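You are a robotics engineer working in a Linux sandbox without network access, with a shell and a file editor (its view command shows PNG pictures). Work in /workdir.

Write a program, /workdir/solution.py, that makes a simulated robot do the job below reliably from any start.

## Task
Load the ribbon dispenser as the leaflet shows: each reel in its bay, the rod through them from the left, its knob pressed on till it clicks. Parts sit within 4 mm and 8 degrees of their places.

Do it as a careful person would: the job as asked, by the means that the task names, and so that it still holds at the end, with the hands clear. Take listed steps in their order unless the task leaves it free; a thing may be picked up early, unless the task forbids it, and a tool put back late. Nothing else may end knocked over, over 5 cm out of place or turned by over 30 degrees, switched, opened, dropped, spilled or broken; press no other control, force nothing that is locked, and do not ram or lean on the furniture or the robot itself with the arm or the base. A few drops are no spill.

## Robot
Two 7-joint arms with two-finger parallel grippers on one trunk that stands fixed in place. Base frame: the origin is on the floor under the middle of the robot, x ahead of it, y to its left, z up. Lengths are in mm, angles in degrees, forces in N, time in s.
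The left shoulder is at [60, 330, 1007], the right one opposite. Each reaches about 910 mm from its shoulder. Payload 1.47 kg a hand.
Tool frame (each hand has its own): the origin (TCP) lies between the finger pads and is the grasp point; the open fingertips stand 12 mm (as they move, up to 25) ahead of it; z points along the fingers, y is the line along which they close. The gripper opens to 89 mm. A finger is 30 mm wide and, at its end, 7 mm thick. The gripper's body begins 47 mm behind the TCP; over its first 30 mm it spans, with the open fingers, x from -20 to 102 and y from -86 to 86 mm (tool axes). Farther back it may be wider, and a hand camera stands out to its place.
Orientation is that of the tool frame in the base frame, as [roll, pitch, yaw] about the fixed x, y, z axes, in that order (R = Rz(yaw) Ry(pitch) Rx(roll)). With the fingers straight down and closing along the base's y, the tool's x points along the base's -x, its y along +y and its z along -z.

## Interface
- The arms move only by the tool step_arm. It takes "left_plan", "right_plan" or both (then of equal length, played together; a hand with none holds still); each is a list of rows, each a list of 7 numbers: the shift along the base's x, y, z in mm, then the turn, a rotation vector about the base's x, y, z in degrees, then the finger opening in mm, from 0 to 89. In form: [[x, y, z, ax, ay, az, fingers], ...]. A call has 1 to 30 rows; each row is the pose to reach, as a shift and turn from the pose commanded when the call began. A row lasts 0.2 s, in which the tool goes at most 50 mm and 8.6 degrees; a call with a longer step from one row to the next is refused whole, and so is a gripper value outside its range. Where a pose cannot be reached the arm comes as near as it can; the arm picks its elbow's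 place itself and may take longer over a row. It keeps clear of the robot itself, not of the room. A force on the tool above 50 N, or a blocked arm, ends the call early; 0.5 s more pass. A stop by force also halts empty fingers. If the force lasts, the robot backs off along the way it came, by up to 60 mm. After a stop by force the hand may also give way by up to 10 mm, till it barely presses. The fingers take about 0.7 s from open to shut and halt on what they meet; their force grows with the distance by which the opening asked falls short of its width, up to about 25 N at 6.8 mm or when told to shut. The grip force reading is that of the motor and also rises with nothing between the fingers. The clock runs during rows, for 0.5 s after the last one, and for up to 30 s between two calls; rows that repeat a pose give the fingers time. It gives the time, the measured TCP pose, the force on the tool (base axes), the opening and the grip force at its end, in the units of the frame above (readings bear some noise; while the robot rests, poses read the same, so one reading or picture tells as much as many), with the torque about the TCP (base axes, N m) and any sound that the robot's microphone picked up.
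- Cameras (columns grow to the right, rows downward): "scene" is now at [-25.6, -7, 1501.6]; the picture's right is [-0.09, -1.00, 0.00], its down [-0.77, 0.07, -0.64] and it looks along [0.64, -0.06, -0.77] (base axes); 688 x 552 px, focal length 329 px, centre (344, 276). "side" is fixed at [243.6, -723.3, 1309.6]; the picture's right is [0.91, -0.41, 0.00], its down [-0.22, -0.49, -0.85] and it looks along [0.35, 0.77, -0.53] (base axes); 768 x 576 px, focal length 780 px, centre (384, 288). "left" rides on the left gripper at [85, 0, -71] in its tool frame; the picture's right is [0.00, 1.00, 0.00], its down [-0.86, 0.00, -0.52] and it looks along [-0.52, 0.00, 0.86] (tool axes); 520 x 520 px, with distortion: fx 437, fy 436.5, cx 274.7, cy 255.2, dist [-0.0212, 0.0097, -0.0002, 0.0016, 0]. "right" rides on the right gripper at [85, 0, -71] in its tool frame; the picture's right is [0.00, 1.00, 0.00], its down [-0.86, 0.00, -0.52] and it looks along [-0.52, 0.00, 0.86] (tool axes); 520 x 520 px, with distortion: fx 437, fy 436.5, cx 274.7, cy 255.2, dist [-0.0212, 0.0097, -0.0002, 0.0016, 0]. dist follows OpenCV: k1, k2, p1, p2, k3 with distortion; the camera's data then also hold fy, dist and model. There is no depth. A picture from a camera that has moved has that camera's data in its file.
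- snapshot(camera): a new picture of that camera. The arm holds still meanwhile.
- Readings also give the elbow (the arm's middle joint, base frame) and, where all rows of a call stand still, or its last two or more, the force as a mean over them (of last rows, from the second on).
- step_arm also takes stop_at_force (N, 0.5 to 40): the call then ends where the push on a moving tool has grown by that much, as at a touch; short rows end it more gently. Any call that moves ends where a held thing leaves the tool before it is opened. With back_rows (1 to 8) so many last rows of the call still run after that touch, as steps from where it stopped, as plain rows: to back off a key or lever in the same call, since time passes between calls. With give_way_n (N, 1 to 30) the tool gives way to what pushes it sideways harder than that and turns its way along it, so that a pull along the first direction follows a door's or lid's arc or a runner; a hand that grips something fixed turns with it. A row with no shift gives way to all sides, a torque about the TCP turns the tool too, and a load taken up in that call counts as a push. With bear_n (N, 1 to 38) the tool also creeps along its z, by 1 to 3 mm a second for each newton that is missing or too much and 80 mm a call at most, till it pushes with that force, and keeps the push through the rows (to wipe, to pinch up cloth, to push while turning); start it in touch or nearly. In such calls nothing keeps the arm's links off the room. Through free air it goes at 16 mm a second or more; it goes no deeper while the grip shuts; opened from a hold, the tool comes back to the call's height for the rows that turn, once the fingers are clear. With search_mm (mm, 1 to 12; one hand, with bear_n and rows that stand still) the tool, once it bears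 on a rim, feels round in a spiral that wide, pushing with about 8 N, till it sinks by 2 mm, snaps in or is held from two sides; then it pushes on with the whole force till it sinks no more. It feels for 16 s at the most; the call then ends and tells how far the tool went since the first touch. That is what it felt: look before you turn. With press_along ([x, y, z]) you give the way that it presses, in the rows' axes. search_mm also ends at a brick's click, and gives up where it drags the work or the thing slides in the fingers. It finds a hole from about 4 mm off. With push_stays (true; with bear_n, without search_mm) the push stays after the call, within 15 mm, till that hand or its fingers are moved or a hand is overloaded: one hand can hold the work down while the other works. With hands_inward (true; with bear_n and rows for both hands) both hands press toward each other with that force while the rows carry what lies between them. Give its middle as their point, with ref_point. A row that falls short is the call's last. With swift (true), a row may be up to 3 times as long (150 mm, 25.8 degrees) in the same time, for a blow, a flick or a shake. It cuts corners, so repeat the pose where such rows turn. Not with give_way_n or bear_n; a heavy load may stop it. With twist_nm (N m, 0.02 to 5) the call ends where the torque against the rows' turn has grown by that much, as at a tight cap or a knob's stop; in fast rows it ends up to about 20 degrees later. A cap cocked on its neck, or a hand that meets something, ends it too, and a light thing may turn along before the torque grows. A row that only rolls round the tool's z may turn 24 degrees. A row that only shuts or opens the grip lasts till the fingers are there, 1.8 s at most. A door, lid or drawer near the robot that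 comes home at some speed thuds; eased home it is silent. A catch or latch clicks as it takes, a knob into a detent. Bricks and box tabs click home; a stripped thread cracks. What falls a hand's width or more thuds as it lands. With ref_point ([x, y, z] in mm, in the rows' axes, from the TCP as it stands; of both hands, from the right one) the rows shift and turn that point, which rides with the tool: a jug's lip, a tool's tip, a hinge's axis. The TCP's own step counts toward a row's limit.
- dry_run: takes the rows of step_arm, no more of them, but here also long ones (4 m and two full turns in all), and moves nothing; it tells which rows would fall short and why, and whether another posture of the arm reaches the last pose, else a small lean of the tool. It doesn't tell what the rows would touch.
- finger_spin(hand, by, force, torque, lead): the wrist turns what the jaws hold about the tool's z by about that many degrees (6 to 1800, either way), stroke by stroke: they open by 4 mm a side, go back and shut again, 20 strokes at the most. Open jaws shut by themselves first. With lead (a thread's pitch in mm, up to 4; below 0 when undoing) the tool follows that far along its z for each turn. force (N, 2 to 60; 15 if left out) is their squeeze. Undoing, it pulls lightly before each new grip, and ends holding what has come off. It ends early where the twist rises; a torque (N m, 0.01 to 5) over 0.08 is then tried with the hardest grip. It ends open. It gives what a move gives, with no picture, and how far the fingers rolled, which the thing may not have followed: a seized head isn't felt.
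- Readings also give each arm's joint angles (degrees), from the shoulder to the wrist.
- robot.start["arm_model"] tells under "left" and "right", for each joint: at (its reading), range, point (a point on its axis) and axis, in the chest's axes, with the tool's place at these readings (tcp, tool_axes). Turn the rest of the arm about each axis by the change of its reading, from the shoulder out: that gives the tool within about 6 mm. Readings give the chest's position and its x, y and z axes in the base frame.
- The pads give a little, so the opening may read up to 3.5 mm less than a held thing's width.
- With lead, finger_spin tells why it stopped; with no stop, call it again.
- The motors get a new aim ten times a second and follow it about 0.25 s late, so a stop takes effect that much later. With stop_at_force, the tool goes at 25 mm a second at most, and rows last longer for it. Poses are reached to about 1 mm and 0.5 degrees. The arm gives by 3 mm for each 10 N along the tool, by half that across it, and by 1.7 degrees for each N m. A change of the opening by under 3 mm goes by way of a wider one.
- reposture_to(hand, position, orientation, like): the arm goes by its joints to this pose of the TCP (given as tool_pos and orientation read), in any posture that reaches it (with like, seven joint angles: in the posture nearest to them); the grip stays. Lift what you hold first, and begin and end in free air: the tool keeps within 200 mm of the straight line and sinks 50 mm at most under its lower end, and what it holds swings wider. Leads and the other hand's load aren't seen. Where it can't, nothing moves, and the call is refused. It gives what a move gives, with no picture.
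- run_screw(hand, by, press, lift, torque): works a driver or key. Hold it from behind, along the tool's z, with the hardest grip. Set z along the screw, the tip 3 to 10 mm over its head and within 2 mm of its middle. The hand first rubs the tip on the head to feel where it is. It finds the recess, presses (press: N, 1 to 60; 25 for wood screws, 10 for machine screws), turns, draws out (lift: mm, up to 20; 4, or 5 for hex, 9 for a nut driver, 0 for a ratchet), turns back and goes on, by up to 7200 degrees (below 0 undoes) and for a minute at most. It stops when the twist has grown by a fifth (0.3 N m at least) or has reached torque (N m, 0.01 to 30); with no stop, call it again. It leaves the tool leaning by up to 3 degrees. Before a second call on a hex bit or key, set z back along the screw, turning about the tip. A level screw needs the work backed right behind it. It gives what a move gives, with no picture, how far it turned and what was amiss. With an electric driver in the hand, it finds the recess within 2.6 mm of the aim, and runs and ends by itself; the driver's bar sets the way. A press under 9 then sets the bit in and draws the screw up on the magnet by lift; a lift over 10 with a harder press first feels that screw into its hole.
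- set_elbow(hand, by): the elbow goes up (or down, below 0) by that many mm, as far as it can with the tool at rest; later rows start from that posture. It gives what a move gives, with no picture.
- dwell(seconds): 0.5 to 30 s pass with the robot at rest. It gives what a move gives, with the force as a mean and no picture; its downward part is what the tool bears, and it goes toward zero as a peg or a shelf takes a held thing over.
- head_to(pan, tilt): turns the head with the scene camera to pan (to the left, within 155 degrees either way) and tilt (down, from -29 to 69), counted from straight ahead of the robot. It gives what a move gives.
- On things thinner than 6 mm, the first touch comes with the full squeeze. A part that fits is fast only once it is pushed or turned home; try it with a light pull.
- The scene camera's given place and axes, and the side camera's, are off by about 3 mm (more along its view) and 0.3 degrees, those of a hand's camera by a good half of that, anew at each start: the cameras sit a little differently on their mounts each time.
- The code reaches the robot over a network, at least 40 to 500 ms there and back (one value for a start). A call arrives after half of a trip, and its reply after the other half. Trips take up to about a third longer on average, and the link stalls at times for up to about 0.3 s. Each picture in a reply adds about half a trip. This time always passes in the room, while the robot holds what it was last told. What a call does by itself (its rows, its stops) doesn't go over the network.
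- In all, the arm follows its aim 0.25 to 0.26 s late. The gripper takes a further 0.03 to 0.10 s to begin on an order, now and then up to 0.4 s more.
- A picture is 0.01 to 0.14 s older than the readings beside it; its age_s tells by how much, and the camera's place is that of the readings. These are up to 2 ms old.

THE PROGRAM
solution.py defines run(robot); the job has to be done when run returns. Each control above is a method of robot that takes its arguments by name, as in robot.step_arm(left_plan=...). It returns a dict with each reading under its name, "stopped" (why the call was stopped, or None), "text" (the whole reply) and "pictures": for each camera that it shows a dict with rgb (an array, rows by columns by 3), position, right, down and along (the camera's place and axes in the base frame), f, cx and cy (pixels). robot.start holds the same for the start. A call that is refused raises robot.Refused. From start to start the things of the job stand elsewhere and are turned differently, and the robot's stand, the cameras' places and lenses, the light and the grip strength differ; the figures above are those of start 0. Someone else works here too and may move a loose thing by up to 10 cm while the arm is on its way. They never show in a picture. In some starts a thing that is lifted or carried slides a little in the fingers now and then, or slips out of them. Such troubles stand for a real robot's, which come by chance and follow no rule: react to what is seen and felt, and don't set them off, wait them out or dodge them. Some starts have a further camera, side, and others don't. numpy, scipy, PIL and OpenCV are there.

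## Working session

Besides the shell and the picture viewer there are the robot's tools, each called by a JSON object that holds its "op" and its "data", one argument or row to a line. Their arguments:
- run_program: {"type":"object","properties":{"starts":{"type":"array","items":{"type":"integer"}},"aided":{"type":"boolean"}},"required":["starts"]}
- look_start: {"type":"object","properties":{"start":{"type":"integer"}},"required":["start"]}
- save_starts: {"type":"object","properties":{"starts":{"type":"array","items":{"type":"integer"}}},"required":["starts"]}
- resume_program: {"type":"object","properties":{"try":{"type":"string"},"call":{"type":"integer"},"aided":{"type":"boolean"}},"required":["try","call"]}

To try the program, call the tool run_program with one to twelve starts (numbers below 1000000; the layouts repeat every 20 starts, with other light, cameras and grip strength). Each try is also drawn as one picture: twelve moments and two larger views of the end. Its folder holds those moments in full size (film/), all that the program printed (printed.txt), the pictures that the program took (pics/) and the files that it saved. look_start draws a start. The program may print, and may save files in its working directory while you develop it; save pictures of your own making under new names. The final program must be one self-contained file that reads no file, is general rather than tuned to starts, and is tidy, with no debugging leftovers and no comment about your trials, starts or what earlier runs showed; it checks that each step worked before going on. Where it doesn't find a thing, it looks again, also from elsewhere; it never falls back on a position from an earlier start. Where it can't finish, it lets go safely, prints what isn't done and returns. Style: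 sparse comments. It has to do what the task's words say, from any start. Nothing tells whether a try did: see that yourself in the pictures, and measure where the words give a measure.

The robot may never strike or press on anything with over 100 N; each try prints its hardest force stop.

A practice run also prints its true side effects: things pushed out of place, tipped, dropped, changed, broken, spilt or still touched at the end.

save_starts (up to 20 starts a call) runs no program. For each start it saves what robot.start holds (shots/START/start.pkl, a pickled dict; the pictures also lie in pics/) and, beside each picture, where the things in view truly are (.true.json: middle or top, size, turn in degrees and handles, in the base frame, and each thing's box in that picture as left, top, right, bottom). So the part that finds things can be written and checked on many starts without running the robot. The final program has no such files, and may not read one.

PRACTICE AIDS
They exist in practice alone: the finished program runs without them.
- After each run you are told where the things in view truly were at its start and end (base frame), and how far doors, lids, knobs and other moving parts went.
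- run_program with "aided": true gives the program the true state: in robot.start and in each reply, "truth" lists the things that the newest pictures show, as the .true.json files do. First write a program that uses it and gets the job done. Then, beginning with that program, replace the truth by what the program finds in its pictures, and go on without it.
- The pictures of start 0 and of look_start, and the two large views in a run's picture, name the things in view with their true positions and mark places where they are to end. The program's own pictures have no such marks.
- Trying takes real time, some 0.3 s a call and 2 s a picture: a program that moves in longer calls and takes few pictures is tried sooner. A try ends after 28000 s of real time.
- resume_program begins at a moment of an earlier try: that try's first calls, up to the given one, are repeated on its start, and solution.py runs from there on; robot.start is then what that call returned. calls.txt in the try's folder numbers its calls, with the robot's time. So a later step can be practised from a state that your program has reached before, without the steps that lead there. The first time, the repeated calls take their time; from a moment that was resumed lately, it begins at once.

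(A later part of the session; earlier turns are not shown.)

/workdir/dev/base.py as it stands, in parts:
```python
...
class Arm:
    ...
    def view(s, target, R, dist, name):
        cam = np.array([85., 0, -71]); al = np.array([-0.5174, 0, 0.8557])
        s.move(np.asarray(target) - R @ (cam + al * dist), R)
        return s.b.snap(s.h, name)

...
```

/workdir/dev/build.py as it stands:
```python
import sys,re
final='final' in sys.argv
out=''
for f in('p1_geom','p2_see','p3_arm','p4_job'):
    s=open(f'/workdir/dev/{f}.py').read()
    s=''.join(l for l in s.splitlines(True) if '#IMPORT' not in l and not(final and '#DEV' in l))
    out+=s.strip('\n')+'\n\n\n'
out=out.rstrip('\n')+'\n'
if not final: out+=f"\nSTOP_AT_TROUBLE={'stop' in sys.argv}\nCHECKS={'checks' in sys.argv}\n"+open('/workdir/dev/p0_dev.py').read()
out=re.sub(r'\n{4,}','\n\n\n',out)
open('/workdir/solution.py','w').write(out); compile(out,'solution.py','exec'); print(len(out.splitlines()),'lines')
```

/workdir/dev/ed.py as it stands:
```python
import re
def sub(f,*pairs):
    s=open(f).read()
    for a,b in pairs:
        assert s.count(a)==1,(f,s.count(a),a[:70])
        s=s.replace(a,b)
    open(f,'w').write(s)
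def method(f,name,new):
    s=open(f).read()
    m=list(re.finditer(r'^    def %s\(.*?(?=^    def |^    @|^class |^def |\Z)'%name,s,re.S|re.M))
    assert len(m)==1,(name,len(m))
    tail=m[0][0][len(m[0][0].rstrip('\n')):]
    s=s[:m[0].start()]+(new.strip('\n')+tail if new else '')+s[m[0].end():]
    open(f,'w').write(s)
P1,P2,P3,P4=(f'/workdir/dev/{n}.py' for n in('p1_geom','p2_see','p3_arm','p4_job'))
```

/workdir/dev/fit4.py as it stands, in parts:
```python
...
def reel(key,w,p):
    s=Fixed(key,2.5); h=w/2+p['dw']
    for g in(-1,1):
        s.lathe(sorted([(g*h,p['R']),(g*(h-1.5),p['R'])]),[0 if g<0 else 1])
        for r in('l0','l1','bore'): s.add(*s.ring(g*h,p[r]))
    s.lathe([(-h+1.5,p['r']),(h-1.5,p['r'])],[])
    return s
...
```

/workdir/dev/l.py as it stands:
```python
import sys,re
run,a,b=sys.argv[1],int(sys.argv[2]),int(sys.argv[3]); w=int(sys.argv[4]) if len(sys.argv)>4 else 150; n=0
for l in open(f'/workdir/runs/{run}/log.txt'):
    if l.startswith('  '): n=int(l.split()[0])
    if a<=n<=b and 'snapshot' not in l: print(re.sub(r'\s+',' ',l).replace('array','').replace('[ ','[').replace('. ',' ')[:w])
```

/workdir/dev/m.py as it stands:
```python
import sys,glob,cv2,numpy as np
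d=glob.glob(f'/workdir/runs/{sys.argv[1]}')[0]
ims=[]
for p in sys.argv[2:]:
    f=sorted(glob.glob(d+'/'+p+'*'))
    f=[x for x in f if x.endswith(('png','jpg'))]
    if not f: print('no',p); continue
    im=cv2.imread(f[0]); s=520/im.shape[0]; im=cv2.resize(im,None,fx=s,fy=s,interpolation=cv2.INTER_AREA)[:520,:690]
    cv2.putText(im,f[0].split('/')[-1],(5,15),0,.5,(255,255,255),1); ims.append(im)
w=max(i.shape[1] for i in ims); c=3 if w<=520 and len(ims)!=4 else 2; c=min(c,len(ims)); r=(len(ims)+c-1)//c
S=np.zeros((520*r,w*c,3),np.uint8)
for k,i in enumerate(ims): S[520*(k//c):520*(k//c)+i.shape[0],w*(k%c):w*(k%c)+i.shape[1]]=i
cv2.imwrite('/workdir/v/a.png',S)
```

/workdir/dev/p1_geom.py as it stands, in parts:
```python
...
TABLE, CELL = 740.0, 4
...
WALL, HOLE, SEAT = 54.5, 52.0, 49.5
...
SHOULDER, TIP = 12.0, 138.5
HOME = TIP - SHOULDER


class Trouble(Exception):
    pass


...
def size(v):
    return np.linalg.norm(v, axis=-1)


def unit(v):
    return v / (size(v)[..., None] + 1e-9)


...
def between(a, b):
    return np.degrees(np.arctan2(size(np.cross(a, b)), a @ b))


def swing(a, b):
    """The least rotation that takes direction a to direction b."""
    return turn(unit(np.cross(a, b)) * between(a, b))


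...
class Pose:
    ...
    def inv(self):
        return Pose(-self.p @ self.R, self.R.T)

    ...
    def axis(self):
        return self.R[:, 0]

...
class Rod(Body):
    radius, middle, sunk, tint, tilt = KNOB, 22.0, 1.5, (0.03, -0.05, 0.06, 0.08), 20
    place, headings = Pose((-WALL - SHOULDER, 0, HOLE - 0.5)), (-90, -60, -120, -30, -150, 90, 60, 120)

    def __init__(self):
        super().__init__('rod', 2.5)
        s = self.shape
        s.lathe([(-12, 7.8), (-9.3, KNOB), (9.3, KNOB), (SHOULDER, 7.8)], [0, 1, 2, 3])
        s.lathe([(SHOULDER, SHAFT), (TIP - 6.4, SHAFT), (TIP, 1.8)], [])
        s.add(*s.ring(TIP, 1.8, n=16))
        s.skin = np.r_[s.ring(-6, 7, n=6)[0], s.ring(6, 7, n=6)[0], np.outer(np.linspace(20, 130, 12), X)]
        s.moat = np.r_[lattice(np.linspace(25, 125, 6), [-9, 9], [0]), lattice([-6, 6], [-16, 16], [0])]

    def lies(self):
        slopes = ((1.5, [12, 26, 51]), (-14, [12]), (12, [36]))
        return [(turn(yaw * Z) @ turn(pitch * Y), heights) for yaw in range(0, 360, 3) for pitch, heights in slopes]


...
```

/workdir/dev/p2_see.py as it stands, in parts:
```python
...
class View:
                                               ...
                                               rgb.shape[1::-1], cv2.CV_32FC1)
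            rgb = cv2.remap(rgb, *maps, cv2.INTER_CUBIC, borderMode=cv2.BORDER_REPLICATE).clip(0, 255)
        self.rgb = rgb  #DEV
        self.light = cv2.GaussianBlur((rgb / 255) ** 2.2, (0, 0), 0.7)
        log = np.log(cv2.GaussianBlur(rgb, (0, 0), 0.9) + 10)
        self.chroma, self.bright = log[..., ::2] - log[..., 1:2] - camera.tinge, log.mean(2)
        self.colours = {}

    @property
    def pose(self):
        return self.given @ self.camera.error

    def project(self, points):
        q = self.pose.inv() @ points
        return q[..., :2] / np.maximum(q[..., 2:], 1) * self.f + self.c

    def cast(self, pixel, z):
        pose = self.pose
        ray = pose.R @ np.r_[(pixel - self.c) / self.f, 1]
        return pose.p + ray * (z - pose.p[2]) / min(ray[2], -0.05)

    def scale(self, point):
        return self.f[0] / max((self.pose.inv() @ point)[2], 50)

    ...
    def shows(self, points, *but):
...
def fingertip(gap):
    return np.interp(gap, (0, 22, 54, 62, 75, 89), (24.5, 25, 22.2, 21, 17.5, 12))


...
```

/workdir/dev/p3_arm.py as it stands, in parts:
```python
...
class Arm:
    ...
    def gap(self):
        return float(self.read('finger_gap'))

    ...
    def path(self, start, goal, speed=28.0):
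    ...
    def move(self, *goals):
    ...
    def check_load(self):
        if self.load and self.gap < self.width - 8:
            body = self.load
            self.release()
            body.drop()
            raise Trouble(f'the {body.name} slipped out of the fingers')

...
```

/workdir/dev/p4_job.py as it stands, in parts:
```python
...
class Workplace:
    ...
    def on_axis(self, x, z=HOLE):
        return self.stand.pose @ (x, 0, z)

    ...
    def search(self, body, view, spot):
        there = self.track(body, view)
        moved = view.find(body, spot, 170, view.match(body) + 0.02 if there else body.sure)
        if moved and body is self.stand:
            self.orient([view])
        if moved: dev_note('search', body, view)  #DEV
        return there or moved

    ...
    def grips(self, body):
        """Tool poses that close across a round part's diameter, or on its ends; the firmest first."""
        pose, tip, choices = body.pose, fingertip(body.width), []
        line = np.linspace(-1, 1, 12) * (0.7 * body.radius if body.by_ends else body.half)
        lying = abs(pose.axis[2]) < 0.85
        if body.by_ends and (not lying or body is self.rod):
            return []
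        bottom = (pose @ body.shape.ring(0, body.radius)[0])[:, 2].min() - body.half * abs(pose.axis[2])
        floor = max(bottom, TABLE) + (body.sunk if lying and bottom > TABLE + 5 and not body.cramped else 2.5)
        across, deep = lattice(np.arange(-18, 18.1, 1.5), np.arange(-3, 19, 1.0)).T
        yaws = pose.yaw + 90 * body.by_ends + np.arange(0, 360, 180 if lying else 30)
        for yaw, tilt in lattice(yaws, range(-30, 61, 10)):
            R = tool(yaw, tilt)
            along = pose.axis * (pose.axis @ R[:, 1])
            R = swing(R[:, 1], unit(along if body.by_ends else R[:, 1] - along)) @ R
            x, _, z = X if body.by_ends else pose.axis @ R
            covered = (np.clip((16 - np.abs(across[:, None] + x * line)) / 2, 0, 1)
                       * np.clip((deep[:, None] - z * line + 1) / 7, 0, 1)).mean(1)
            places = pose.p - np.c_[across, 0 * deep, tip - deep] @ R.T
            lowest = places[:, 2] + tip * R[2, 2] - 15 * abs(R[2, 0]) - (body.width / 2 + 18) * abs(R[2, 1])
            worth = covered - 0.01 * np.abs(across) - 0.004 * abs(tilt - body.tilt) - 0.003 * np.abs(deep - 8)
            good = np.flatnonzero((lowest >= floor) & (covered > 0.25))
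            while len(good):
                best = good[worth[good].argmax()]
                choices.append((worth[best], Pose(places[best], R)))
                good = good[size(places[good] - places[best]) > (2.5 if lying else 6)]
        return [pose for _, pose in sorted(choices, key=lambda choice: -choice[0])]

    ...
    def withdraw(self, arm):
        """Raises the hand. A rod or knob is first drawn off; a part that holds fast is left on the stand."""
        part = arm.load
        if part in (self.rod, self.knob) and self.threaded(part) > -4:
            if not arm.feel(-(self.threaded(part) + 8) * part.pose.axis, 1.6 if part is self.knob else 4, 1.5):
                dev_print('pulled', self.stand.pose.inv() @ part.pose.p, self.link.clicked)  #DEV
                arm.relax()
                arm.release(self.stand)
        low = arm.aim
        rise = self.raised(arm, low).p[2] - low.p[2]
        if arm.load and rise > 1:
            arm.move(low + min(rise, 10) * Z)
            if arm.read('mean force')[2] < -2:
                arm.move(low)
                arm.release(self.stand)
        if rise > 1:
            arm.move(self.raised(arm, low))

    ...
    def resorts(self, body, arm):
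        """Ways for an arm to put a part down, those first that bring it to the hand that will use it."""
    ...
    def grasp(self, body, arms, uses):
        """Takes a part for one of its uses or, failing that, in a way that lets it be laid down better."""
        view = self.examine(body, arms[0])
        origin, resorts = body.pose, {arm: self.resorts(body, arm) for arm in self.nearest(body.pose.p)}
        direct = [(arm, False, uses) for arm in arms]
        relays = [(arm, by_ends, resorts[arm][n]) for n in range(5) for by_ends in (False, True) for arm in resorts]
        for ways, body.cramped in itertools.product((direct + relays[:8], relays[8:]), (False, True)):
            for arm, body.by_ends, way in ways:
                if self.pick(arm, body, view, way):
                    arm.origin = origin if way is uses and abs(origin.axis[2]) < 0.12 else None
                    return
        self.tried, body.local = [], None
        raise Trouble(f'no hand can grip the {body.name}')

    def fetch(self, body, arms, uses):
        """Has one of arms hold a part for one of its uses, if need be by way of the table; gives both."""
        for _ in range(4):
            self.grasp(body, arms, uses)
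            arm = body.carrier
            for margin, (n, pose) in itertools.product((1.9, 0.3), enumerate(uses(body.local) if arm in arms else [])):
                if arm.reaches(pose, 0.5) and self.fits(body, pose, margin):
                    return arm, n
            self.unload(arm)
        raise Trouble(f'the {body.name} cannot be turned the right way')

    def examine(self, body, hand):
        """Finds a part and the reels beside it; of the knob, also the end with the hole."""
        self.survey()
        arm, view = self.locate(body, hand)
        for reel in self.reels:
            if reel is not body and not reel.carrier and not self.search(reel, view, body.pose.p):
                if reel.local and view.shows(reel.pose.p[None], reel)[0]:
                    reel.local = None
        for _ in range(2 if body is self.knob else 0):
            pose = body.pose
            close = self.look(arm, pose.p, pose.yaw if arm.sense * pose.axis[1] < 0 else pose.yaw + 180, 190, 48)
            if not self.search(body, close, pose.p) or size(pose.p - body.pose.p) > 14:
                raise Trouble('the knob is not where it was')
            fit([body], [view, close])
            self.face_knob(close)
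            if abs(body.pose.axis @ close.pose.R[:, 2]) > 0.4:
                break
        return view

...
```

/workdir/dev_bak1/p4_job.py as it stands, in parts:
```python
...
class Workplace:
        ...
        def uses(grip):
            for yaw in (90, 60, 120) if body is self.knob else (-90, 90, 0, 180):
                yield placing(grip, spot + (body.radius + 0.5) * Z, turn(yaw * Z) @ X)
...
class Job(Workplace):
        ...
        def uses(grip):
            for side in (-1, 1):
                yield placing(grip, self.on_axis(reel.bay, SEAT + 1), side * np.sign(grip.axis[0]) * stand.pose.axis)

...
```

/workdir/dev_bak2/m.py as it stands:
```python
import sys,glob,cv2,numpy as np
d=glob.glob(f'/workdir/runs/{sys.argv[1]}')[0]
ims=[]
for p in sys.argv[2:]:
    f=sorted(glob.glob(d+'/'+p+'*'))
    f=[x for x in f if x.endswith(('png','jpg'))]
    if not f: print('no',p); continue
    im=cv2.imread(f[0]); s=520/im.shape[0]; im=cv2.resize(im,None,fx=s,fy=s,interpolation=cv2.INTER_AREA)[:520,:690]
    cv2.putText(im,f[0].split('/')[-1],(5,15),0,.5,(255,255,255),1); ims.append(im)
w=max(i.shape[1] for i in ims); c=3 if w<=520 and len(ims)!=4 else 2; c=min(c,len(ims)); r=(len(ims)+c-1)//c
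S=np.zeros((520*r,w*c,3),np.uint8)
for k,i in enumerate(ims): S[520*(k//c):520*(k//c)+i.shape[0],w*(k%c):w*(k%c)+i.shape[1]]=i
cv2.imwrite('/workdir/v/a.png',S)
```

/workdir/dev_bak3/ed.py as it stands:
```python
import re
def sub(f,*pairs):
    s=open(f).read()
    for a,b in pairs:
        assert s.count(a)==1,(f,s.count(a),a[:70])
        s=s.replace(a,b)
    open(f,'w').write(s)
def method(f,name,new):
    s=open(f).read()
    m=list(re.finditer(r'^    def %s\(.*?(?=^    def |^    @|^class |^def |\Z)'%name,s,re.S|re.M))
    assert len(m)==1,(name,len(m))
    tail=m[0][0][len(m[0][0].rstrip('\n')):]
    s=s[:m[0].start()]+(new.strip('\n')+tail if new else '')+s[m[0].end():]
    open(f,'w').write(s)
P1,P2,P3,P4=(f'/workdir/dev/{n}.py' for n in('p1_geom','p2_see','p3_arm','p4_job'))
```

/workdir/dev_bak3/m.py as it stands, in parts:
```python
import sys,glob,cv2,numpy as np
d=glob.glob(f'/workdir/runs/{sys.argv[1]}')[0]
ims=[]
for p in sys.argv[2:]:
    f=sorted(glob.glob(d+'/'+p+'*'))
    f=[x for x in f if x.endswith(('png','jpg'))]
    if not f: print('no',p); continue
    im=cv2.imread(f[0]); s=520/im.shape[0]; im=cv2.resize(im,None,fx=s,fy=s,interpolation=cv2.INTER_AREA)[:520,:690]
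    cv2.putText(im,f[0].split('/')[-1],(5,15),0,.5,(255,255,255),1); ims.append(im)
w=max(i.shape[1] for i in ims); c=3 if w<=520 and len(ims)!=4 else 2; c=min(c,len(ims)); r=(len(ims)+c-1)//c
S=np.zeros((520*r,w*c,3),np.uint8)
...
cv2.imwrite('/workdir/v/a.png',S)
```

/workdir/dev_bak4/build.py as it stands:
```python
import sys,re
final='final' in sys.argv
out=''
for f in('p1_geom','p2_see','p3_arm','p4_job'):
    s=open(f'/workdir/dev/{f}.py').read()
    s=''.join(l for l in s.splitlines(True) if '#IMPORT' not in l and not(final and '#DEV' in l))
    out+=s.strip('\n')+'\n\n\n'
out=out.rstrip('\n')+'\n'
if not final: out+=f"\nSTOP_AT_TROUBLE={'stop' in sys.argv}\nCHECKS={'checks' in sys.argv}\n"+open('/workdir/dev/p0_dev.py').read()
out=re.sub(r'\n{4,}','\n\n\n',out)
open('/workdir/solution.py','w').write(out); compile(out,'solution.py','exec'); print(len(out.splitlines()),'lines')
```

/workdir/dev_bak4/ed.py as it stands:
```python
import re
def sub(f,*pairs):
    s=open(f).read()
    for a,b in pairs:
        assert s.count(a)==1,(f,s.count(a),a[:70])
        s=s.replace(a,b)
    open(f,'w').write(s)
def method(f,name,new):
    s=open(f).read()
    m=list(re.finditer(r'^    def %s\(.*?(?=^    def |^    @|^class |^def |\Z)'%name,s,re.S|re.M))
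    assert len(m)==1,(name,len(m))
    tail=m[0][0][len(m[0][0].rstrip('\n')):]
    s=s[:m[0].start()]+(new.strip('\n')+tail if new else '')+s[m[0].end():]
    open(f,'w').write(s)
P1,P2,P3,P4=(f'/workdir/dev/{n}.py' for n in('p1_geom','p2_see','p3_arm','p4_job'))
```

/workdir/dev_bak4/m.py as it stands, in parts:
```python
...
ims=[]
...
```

```bash
cd /workdir && python dev/l.py 020_start11 226 250 190; ls runs/020_start11/ | grep -E '^o2[2-4]' | tr '\n' ' '
```

```text
 226 470.7 left n6 [0.1 -9.7 -0 0 0 0 34 ] 9 -> [574.9, 124.5, 807.4] F [-0.25, 0.26, -0.08] gap 33.7 J [11 107 -62] 
CHAOS rod [574.52 116.89 790.23] [-176.48 -1.27 50.23] True 
 227 472.3 left n3 [0 0 0 0 0 0 42.] -> [574.8, 124.5, 807.4] F [-0.04, 0.1, -0.22] gap 41.9 J [11 107 -62] 
TROUBLE the rod slipped out of the fingers 
 228 473.6 left n3 [-0.1 0 0 0 0 0 42 ] -> [574.9, 124.5, 807.4] F [-0.21, 0.4, 0.02] gap 41.9 J [11 107 -62] 
 229 475.0 right n3 [0.1 -0.3 -0.4 0.1 -0.1 -0 89 ] -> [475.7, -94.9, 933.4] F [-0.12, -0.09, 0.11] gap 88.7 J [73 145 88] 
 230 476.6 left n4 [0 0 51.2 -0 0 -0 42 ] -> [575.2, 123.9, 859.5] F [0.1, -0.08, 0.3] gap 41.9 J [12 105 -63] 
 231 480.7 right n16 [-125.7 -335.1 96.6 -0 -0 -0 89 ] -> [349.8, -430.4, 1031.0] F [-0.07, -0.09, -0.1] gap 88.7 J [0 157 47] 
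 232 484.3 reposture_to cpu 57 
 233 488.6 left n17 [-225 305.8 170.9 -1 0 19.7 42 ] -> [351.3, 430.5, 1031.4] F [0.12, 0.12, 0.01] gap 41.9 J [-8 137 -85] 
 234 493.2 right n19 [204.8 396.9 -139.1 -1.1 -0.2 60.1 89 ] -> [554.2, -31.9, 891.6] F [0.0, 0.1, -0.31] gap 88.7 J [28 97 -89] 
track stand [577.36 -59.12 740 ] yaw -89.58 pitch 0.00 match [0.44] ([577.0, -60.0, 774.0], -90.0, 0) 
 237 501.0 right n19 [-204.6 -397.7 138.6 1 0.1 -60.1 89 ] -> [350.2, -430.6, 1029.8] F [0.2, -0.33, 0.2] gap 88.7 J [2 137 -90] 
 240 507.3 left n18 [200.3 -341.6 -143.4 1.1 -0.2 -59.9 89 ] -> [549.9, 88.1, 887.3] F [-0.1, -0.16, -0.04] gap 89.0 J [12 106 -100] 
track rod [585.59 132.98 761.83] yaw -93.56 pitch 11.88 match [0.42] ([582.0, 57.0, 776.0], -178.0, 76) 
search rod [587.54 118.68 759.14] yaw -94.74 pitch 14.10 match [0.71] ([582.0, 57.0, 776.0], -178.0, 76) 
 243 542.0 left n11 [38.8 50.8 -37.9 -10.2 4.1 35.2 44 ] -> [591.5, 140.0, 849.8] F [-0.09, 0.15, -0.03] gap 44.0 J [8 106 -84] 
 244 543.9 left n6 [-1.1 -0.4 -26.1 0 0 0 44 ] 6 -> [588.8, 138.5, 822.9] F [-0.1, 0.0, 0.1] gap 44.0 J [8 108 -84] 
track rod [586.41 117.97 760.91] yaw -94.60 pitch 15.09 match [0.71] ([582.0, 57.0, 776.0], -178.0, 76) 
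pick rod [586.45 117.79 761.3 ] yaw -94.67 pitch 14.05 match [0.7 0.69] ([582.0, 57.0, 776.0], -178.0, 76) 
 247 547.6 left n3 [-1.3 -3.7 -13.6 -0.1 0.1 0.1 44 ] -> [587.6, 134.9, 810.5] F [0.2, -0.5, -0.09] gap 44.0 J [8 108 -84] 
 248 549.5 left n9 [-0.2 -5 -32 0 0 0 44 ] 4 -> [587.8, 132.9, 800.6] F [0.3, -0.3, 2.0] gap 44.0 J [8 108 -84] stopped in row 5 (left hand): the force on the tool changed by as much as was 
 249 550.9 left n3 [0.3 5.3 25.1 -0.2 0.2 0.1 44 ] -> [587.3, 139.5, 825.9] F [-0.3, 0.36, 0.32] gap 44.0 J [9 108 -84] 
TROUBLE the fingers met something at the rod 
 250 552.2 left n3 [-0.4 0.6 0.1 -0.1 0.2 -0 44 ] -> [587.3, 139.4, 825.7] F [-0.17, -0.08, -0.03] gap 44.0 J [9 108 -84] 
o220_071_track_rod.jpg o220_072_track_stand.jpg o220_073_rod_rod.jpg o220_074_rod_rod.jpg o225_075_track_stand.jpg o236_076_track_stand.jpg o239_room.png o242_077_track_rod.jpg o242_078_search_rod.jpg o246_079_track_rod.jpg o246_080_pick_rod.jpg o246_081_pick_rod.jpg 
```

```bash
cd /workdir && python dev/m.py 020_start10 o255 o262_084 o265_086 o281_088 && cp v/a.png v/b.png && python dev/m.py 020_start11 o236 o242_078 o246_080 o246_081
```

```text
(no output)
```

View /workdir/v/b.png

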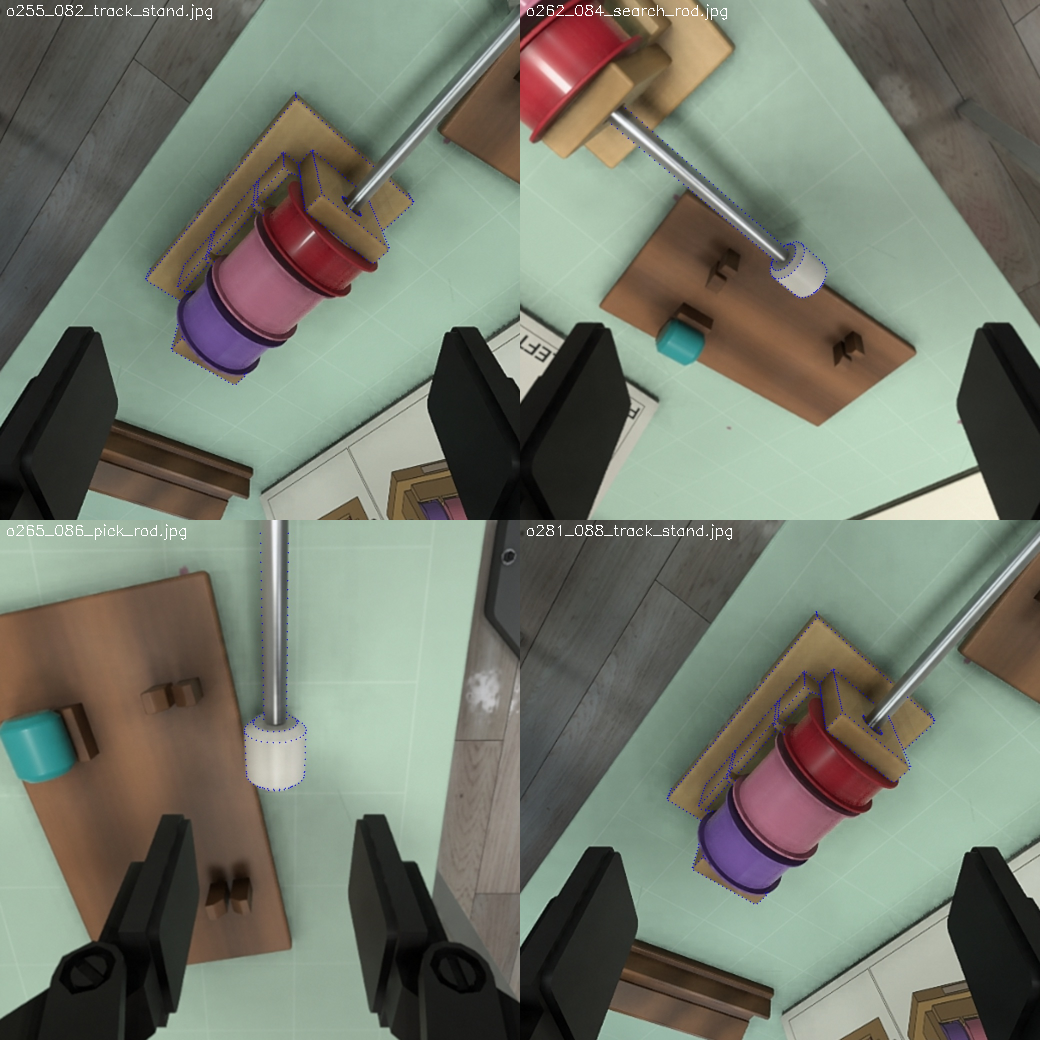

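View /workdir/v/a.png

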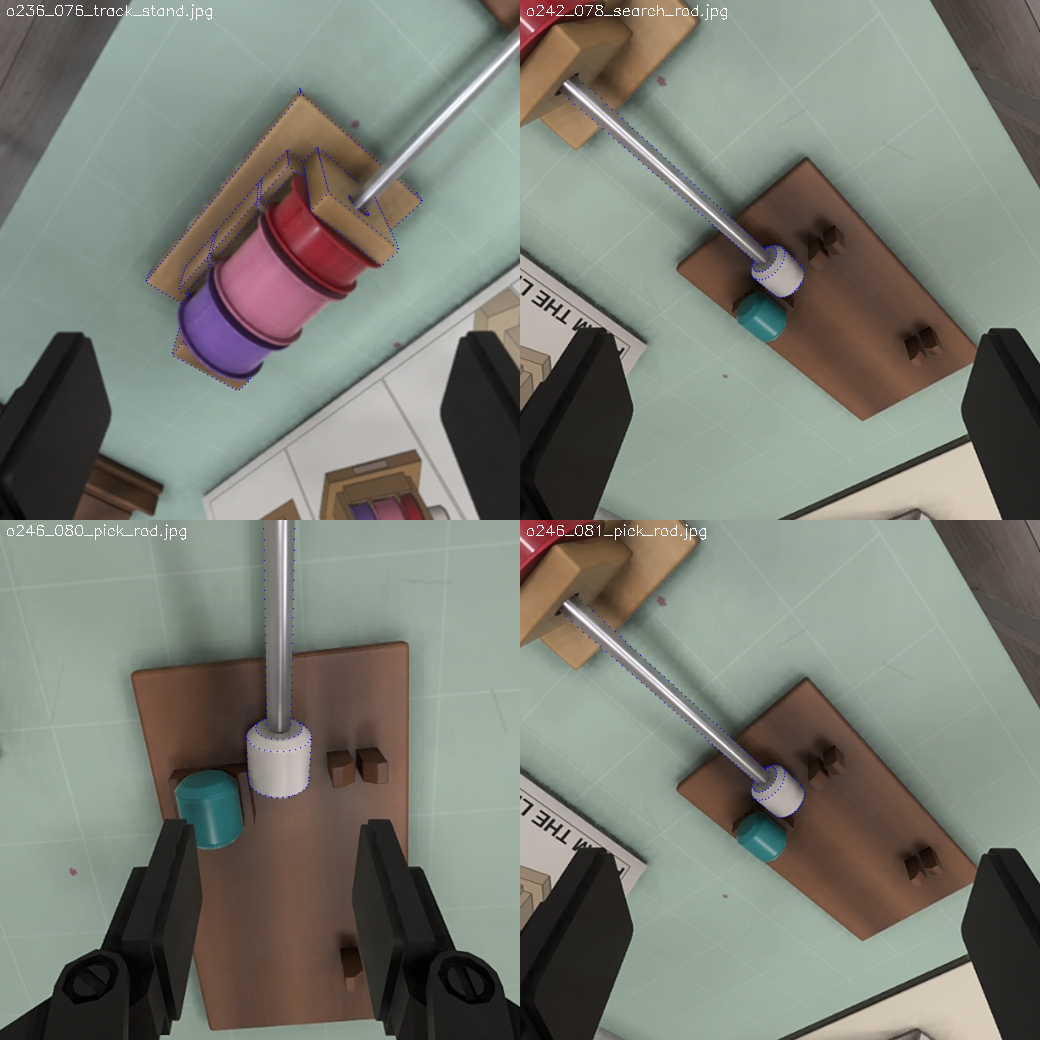

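```bash
cd /workdir && cp -r dev dev_bak5 && grep -n "by_ends\|threaded(\|entered(" dev/p[1-4]*.py | cut -c1-170
```

```text
dev/p1_geom.py:190:        self.local, self.carrier, self.by_ends, self.cramped, self.laid = None, None, False, False, []
dev/p1_geom.py:206:        return round(2 * (self.half if self.by_ends else self.radius))
dev/p4_job.py:231:        line = np.linspace(-1, 1, 12) * (0.7 * body.radius if body.by_ends else body.half)
dev/p4_job.py:233:        if body.by_ends and (not lying or body is self.rod):
dev/p4_job.py:238:        yaws = pose.yaw + 90 * body.by_ends + np.arange(0, 360, 180 if lying else 30)
dev/p4_job.py:242:            R = swing(R[:, 1], unit(along if body.by_ends else R[:, 1] - along)) @ R
dev/p4_job.py:243:            x, _, z = X if body.by_ends else pose.axis @ R
dev/p4_job.py:285:        cradled = abs(body.pose.axis[2]) < 0.12 and body.pose.p[2] > TABLE + body.radius + 5 and not body.by_ends
dev/p4_job.py:324:    def threaded(self, body):
dev/p4_job.py:333:        if part in (self.rod, self.knob) and self.threaded(part) > -4:
dev/p4_job.py:334:            if not arm.feel(-(self.threaded(part) + 8) * part.pose.axis, 1.6 if part is self.knob else 4, 1.5):
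dev/p4_job.py:423:        relays = [(arm, by_ends, resorts[arm][n]) for n in range(5) for by_ends in (False, True) for arm in resorts]
dev/p4_job.py:425:            for arm, body.by_ends, way in ways:
dev/p4_job.py:586:        if self.rod.local and not self.rod.carrier and self.threaded(self.rod) > 0:
dev/p4_job.py:598:    def entered(self, grip, depth, droop=0.0):
dev/p4_job.py:605:        self.travel(arm, self.entered(rod.local, -18) + 20 * Z, alone=False)
dev/p4_job.py:607:        self.check_grip(arm, self.entered(rod.local, HOME - 2))
dev/p4_job.py:608:        sweep = [self.entered(rod.local, depth) + up * Z for depth in (-18, 60, HOME) for up in (0, 25)]
dev/p4_job.py:610:        self.travel(arm, self.entered(rod.local, -18), alone=False)
dev/p4_job.py:623:        arm.settle(self.entered(rod.local, -6, droop), 0.5)
dev/p4_job.py:625:            arm.feel((depth - self.threaded(rod)) * stand.pose.axis, 9, 2.5)
dev/p4_job.py:629:            dev_print('pushed', depth, round(self.threaded(rod), 1), arm.read('mean force'), arm.read('moment'))  #DEV
dev/p4_job.py:630:            if self.threaded(rod) < depth - 4:
dev/p4_job.py:632:            arm.settle(self.entered(rod.local, self.threaded(rod), droop), 0.8)
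dev/p4_job.py:641:        self.fetch(rod, [arm], lambda grip: [self.entered(grip, HOME + 2)] if grip.axis[0] > 0 else [])
```

```bash
cd /workdir/dev && cat > /tmp/e1.py <<'EOF'
import sys; sys.path.insert(0,'/workdir/dev')
from ed import *
sub(P1,
("""class Trouble(Exception):
    pass
""","""# Where fingers close on a part: the middle along its axis, half the length they may cover, and their gap.
Hold = collections.namedtuple('Hold', 'x span width by_ends')


class Trouble(Exception):
    pass
"""),
("HOME = TIP - SHOULDER\n\n\n","HOME = TIP - SHOULDER\n\n"),
("self.local, self.carrier, self.by_ends, self.cramped, self.laid = None, None, False, False, []",
 "self.local, self.carrier, self.hold, self.cramped, self.laid = None, None, None, False, []"),
("""    @property
    def width(self):
        return round(2 * (self.half if self.by_ends else self.radius))
""","""    @property
    def holds(self):
        return Hold(0, self.half, round(2 * self.radius), False), Hold(0, 0.7 * self.radius, round(2 * self.half), True)

    @property
    def width(self):
        return self.hold.width
"""),
("""    place, headings = Pose((-WALL - SHOULDER, 0, HOLE - 0.5)), (-90, -60, -120, -30, -150, 90, 60, 120)
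""","""    place, headings = Pose((-WALL - SHOULDER, 0, HOLE - 0.5)), (-90, -60, -120, -30, -150, 90, 60, 120)
    holds = Hold(0, 11, 22, False), Hold(55, 20, 8, False)
"""))
sub(P3,("if self.load and self.gap < self.width - 8:","if self.load and self.gap < max(self.width - 8, self.width / 2):"))
sub(P4,
("""        pose, tip, choices = body.pose, fingertip(body.width), []
        line = np.linspace(-1, 1, 12) * (0.7 * body.radius if body.by_ends else body.half)
        lying = abs(pose.axis[2]) < 0.85
        if body.by_ends and (not lying or body is self.rod):
            return []
""","""        pose, tip, choices = body.pose + body.hold.x * body.pose.axis, fingertip(body.width), []
        line, by_ends = np.linspace(-1, 1, 12) * body.hold.span, body.hold.by_ends
        lying = abs(pose.axis[2]) < 0.85
        if by_ends and not lying:
            return []
"""),
("90 * body.by_ends + np","90 * by_ends + np"),
("unit(along if body.by_ends else","unit(along if by_ends else"),
("X if body.by_ends else pose.axis @ R","X if by_ends else pose.axis @ R"),
("""        cradled = abs(body.pose.axis[2]) < 0.12 and body.pose.p[2] > TABLE + body.radius + 5 and not body.by_ends
""","""        cradled = (abs(body.pose.axis[2]) < 0.12 and body.pose.p[2] > TABLE + body.radius + 5
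                   and body.hold == body.holds[0])
"""),
("""        direct = [(arm, False, uses) for arm in arms]
        relays = [(arm, by_ends, resorts[arm][n]) for n in range(5) for by_ends in (False, True) for arm in resorts]
        for ways, body.cramped in itertools.product((direct + relays[:8], relays[8:]), (False, True)):
            for arm, body.by_ends, way in ways:
""","""        direct = [(arm, body.holds[0], uses) for arm in arms]
        relays = [(arm, hold, resorts[arm][n]) for n in range(5) for hold in body.holds for arm in resorts]
        likely = sorted(direct + relays[:8], key=lambda way: len(self.tried) > 1 and way[1] == body.holds[0])
        for ways, body.cramped in itertools.product((likely, relays[8:]), (False, True)):
            for arm, body.hold, way in ways:
"""),
("""        if part in (self.rod, self.knob) and self.threaded(part) > -4:
""","""        if part in (self.rod, self.knob) and self.threaded(part) > -4:
            if part is self.rod:
                hole = self.on_axis(-WALL)
                arm.move(Pose(hole, swing(part.pose.axis, self.stand.pose.axis)) @ (arm.aim + -hole))
"""),
("A rod or knob is first drawn off;","A rod is first levelled and drawn out, a knob drawn off;"),
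("""        for reel in self.reels:
            if reel is not body and not reel.carrier and not self.search(reel, view, body.pose.p):
                if reel.local and view.shows(reel.pose.p[None], reel)[0]:
                    reel.local = None
""","""        for part in (*self.reels, self.knob):
            if part is not body and not part.carrier and not self.search(part, view, body.pose.p):
                if part.local and view.shows(part.pose.p[None], part)[0]:
                    part.local = None
"""),
("Finds a part and the reels beside it;","Finds a part and those beside it;"),
("""            for margin, (n, pose) in itertools.product((1.9, 0.3), enumerate(uses(body.local) if arm in arms else [])):
""","""            direct = arm in arms and body.hold == body.holds[0]
            for margin, (n, pose) in itertools.product((1.9, 0.3), enumerate(uses(body.local) if direct else [])):
"""))
method(P4,'threaded','''
    def threaded(self, body):
        """How far the rod is into the stand, or the knob on the rod's end."""
        mouth, front = (-WALL, TIP) if body is self.rod else (HOME - WALL, 12)
        x, *aside = body.pose.inv() @ self.on_axis(mouth)
        askew = between(body.pose.axis, self.stand.pose.R @ body.place.axis)
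        return front - x if size(aside) < 8 and askew < 30 and x > -15 else -np.inf
''')
EOF
python /tmp/e1.py; grep -n '"""Raises the hand' p4_job.py; cat t20.py | head -40
```

```text
333:        """Raises the hand. A rod is first levelled and drawn out, a knob drawn off; a part that holds fast is left on the stand."""
from h import *
run='019_start1044'
j=logged(run,378); k=j.knob; a=j.right
v=replay(j,run,378,a); a.load=k
k.local=Pose((622.28,-91.45,801.97),turn(88.16*Z)@turn(-9.2*Y)); k.ride(a)
j.measure_load(a,v); print(k.pose.p,k.pose.axis*57.3,k.local.p,v.match(k),v.hole(k),j.face_knob(v)); show(v,k)
```

```bash
cd /workdir/dev && python - <<'EOF'
from ed import *
sub(P4,('"""Raises the hand. A rod is first levelled and drawn out, a knob drawn off; a part that holds fast is left on the stand."""','"""Raises the hand, having drawn off a threaded rod or knob; a part that holds fast stays on the stand."""'))
EOF
cd /workdir && python dev/chaos2.py "dict(rod=(1,0.0,0.45), knob=(0,0,0), red=(0,0,0), pink=(0,0,0), purple=(0,0,0))"
```

```text
1620 lines
```

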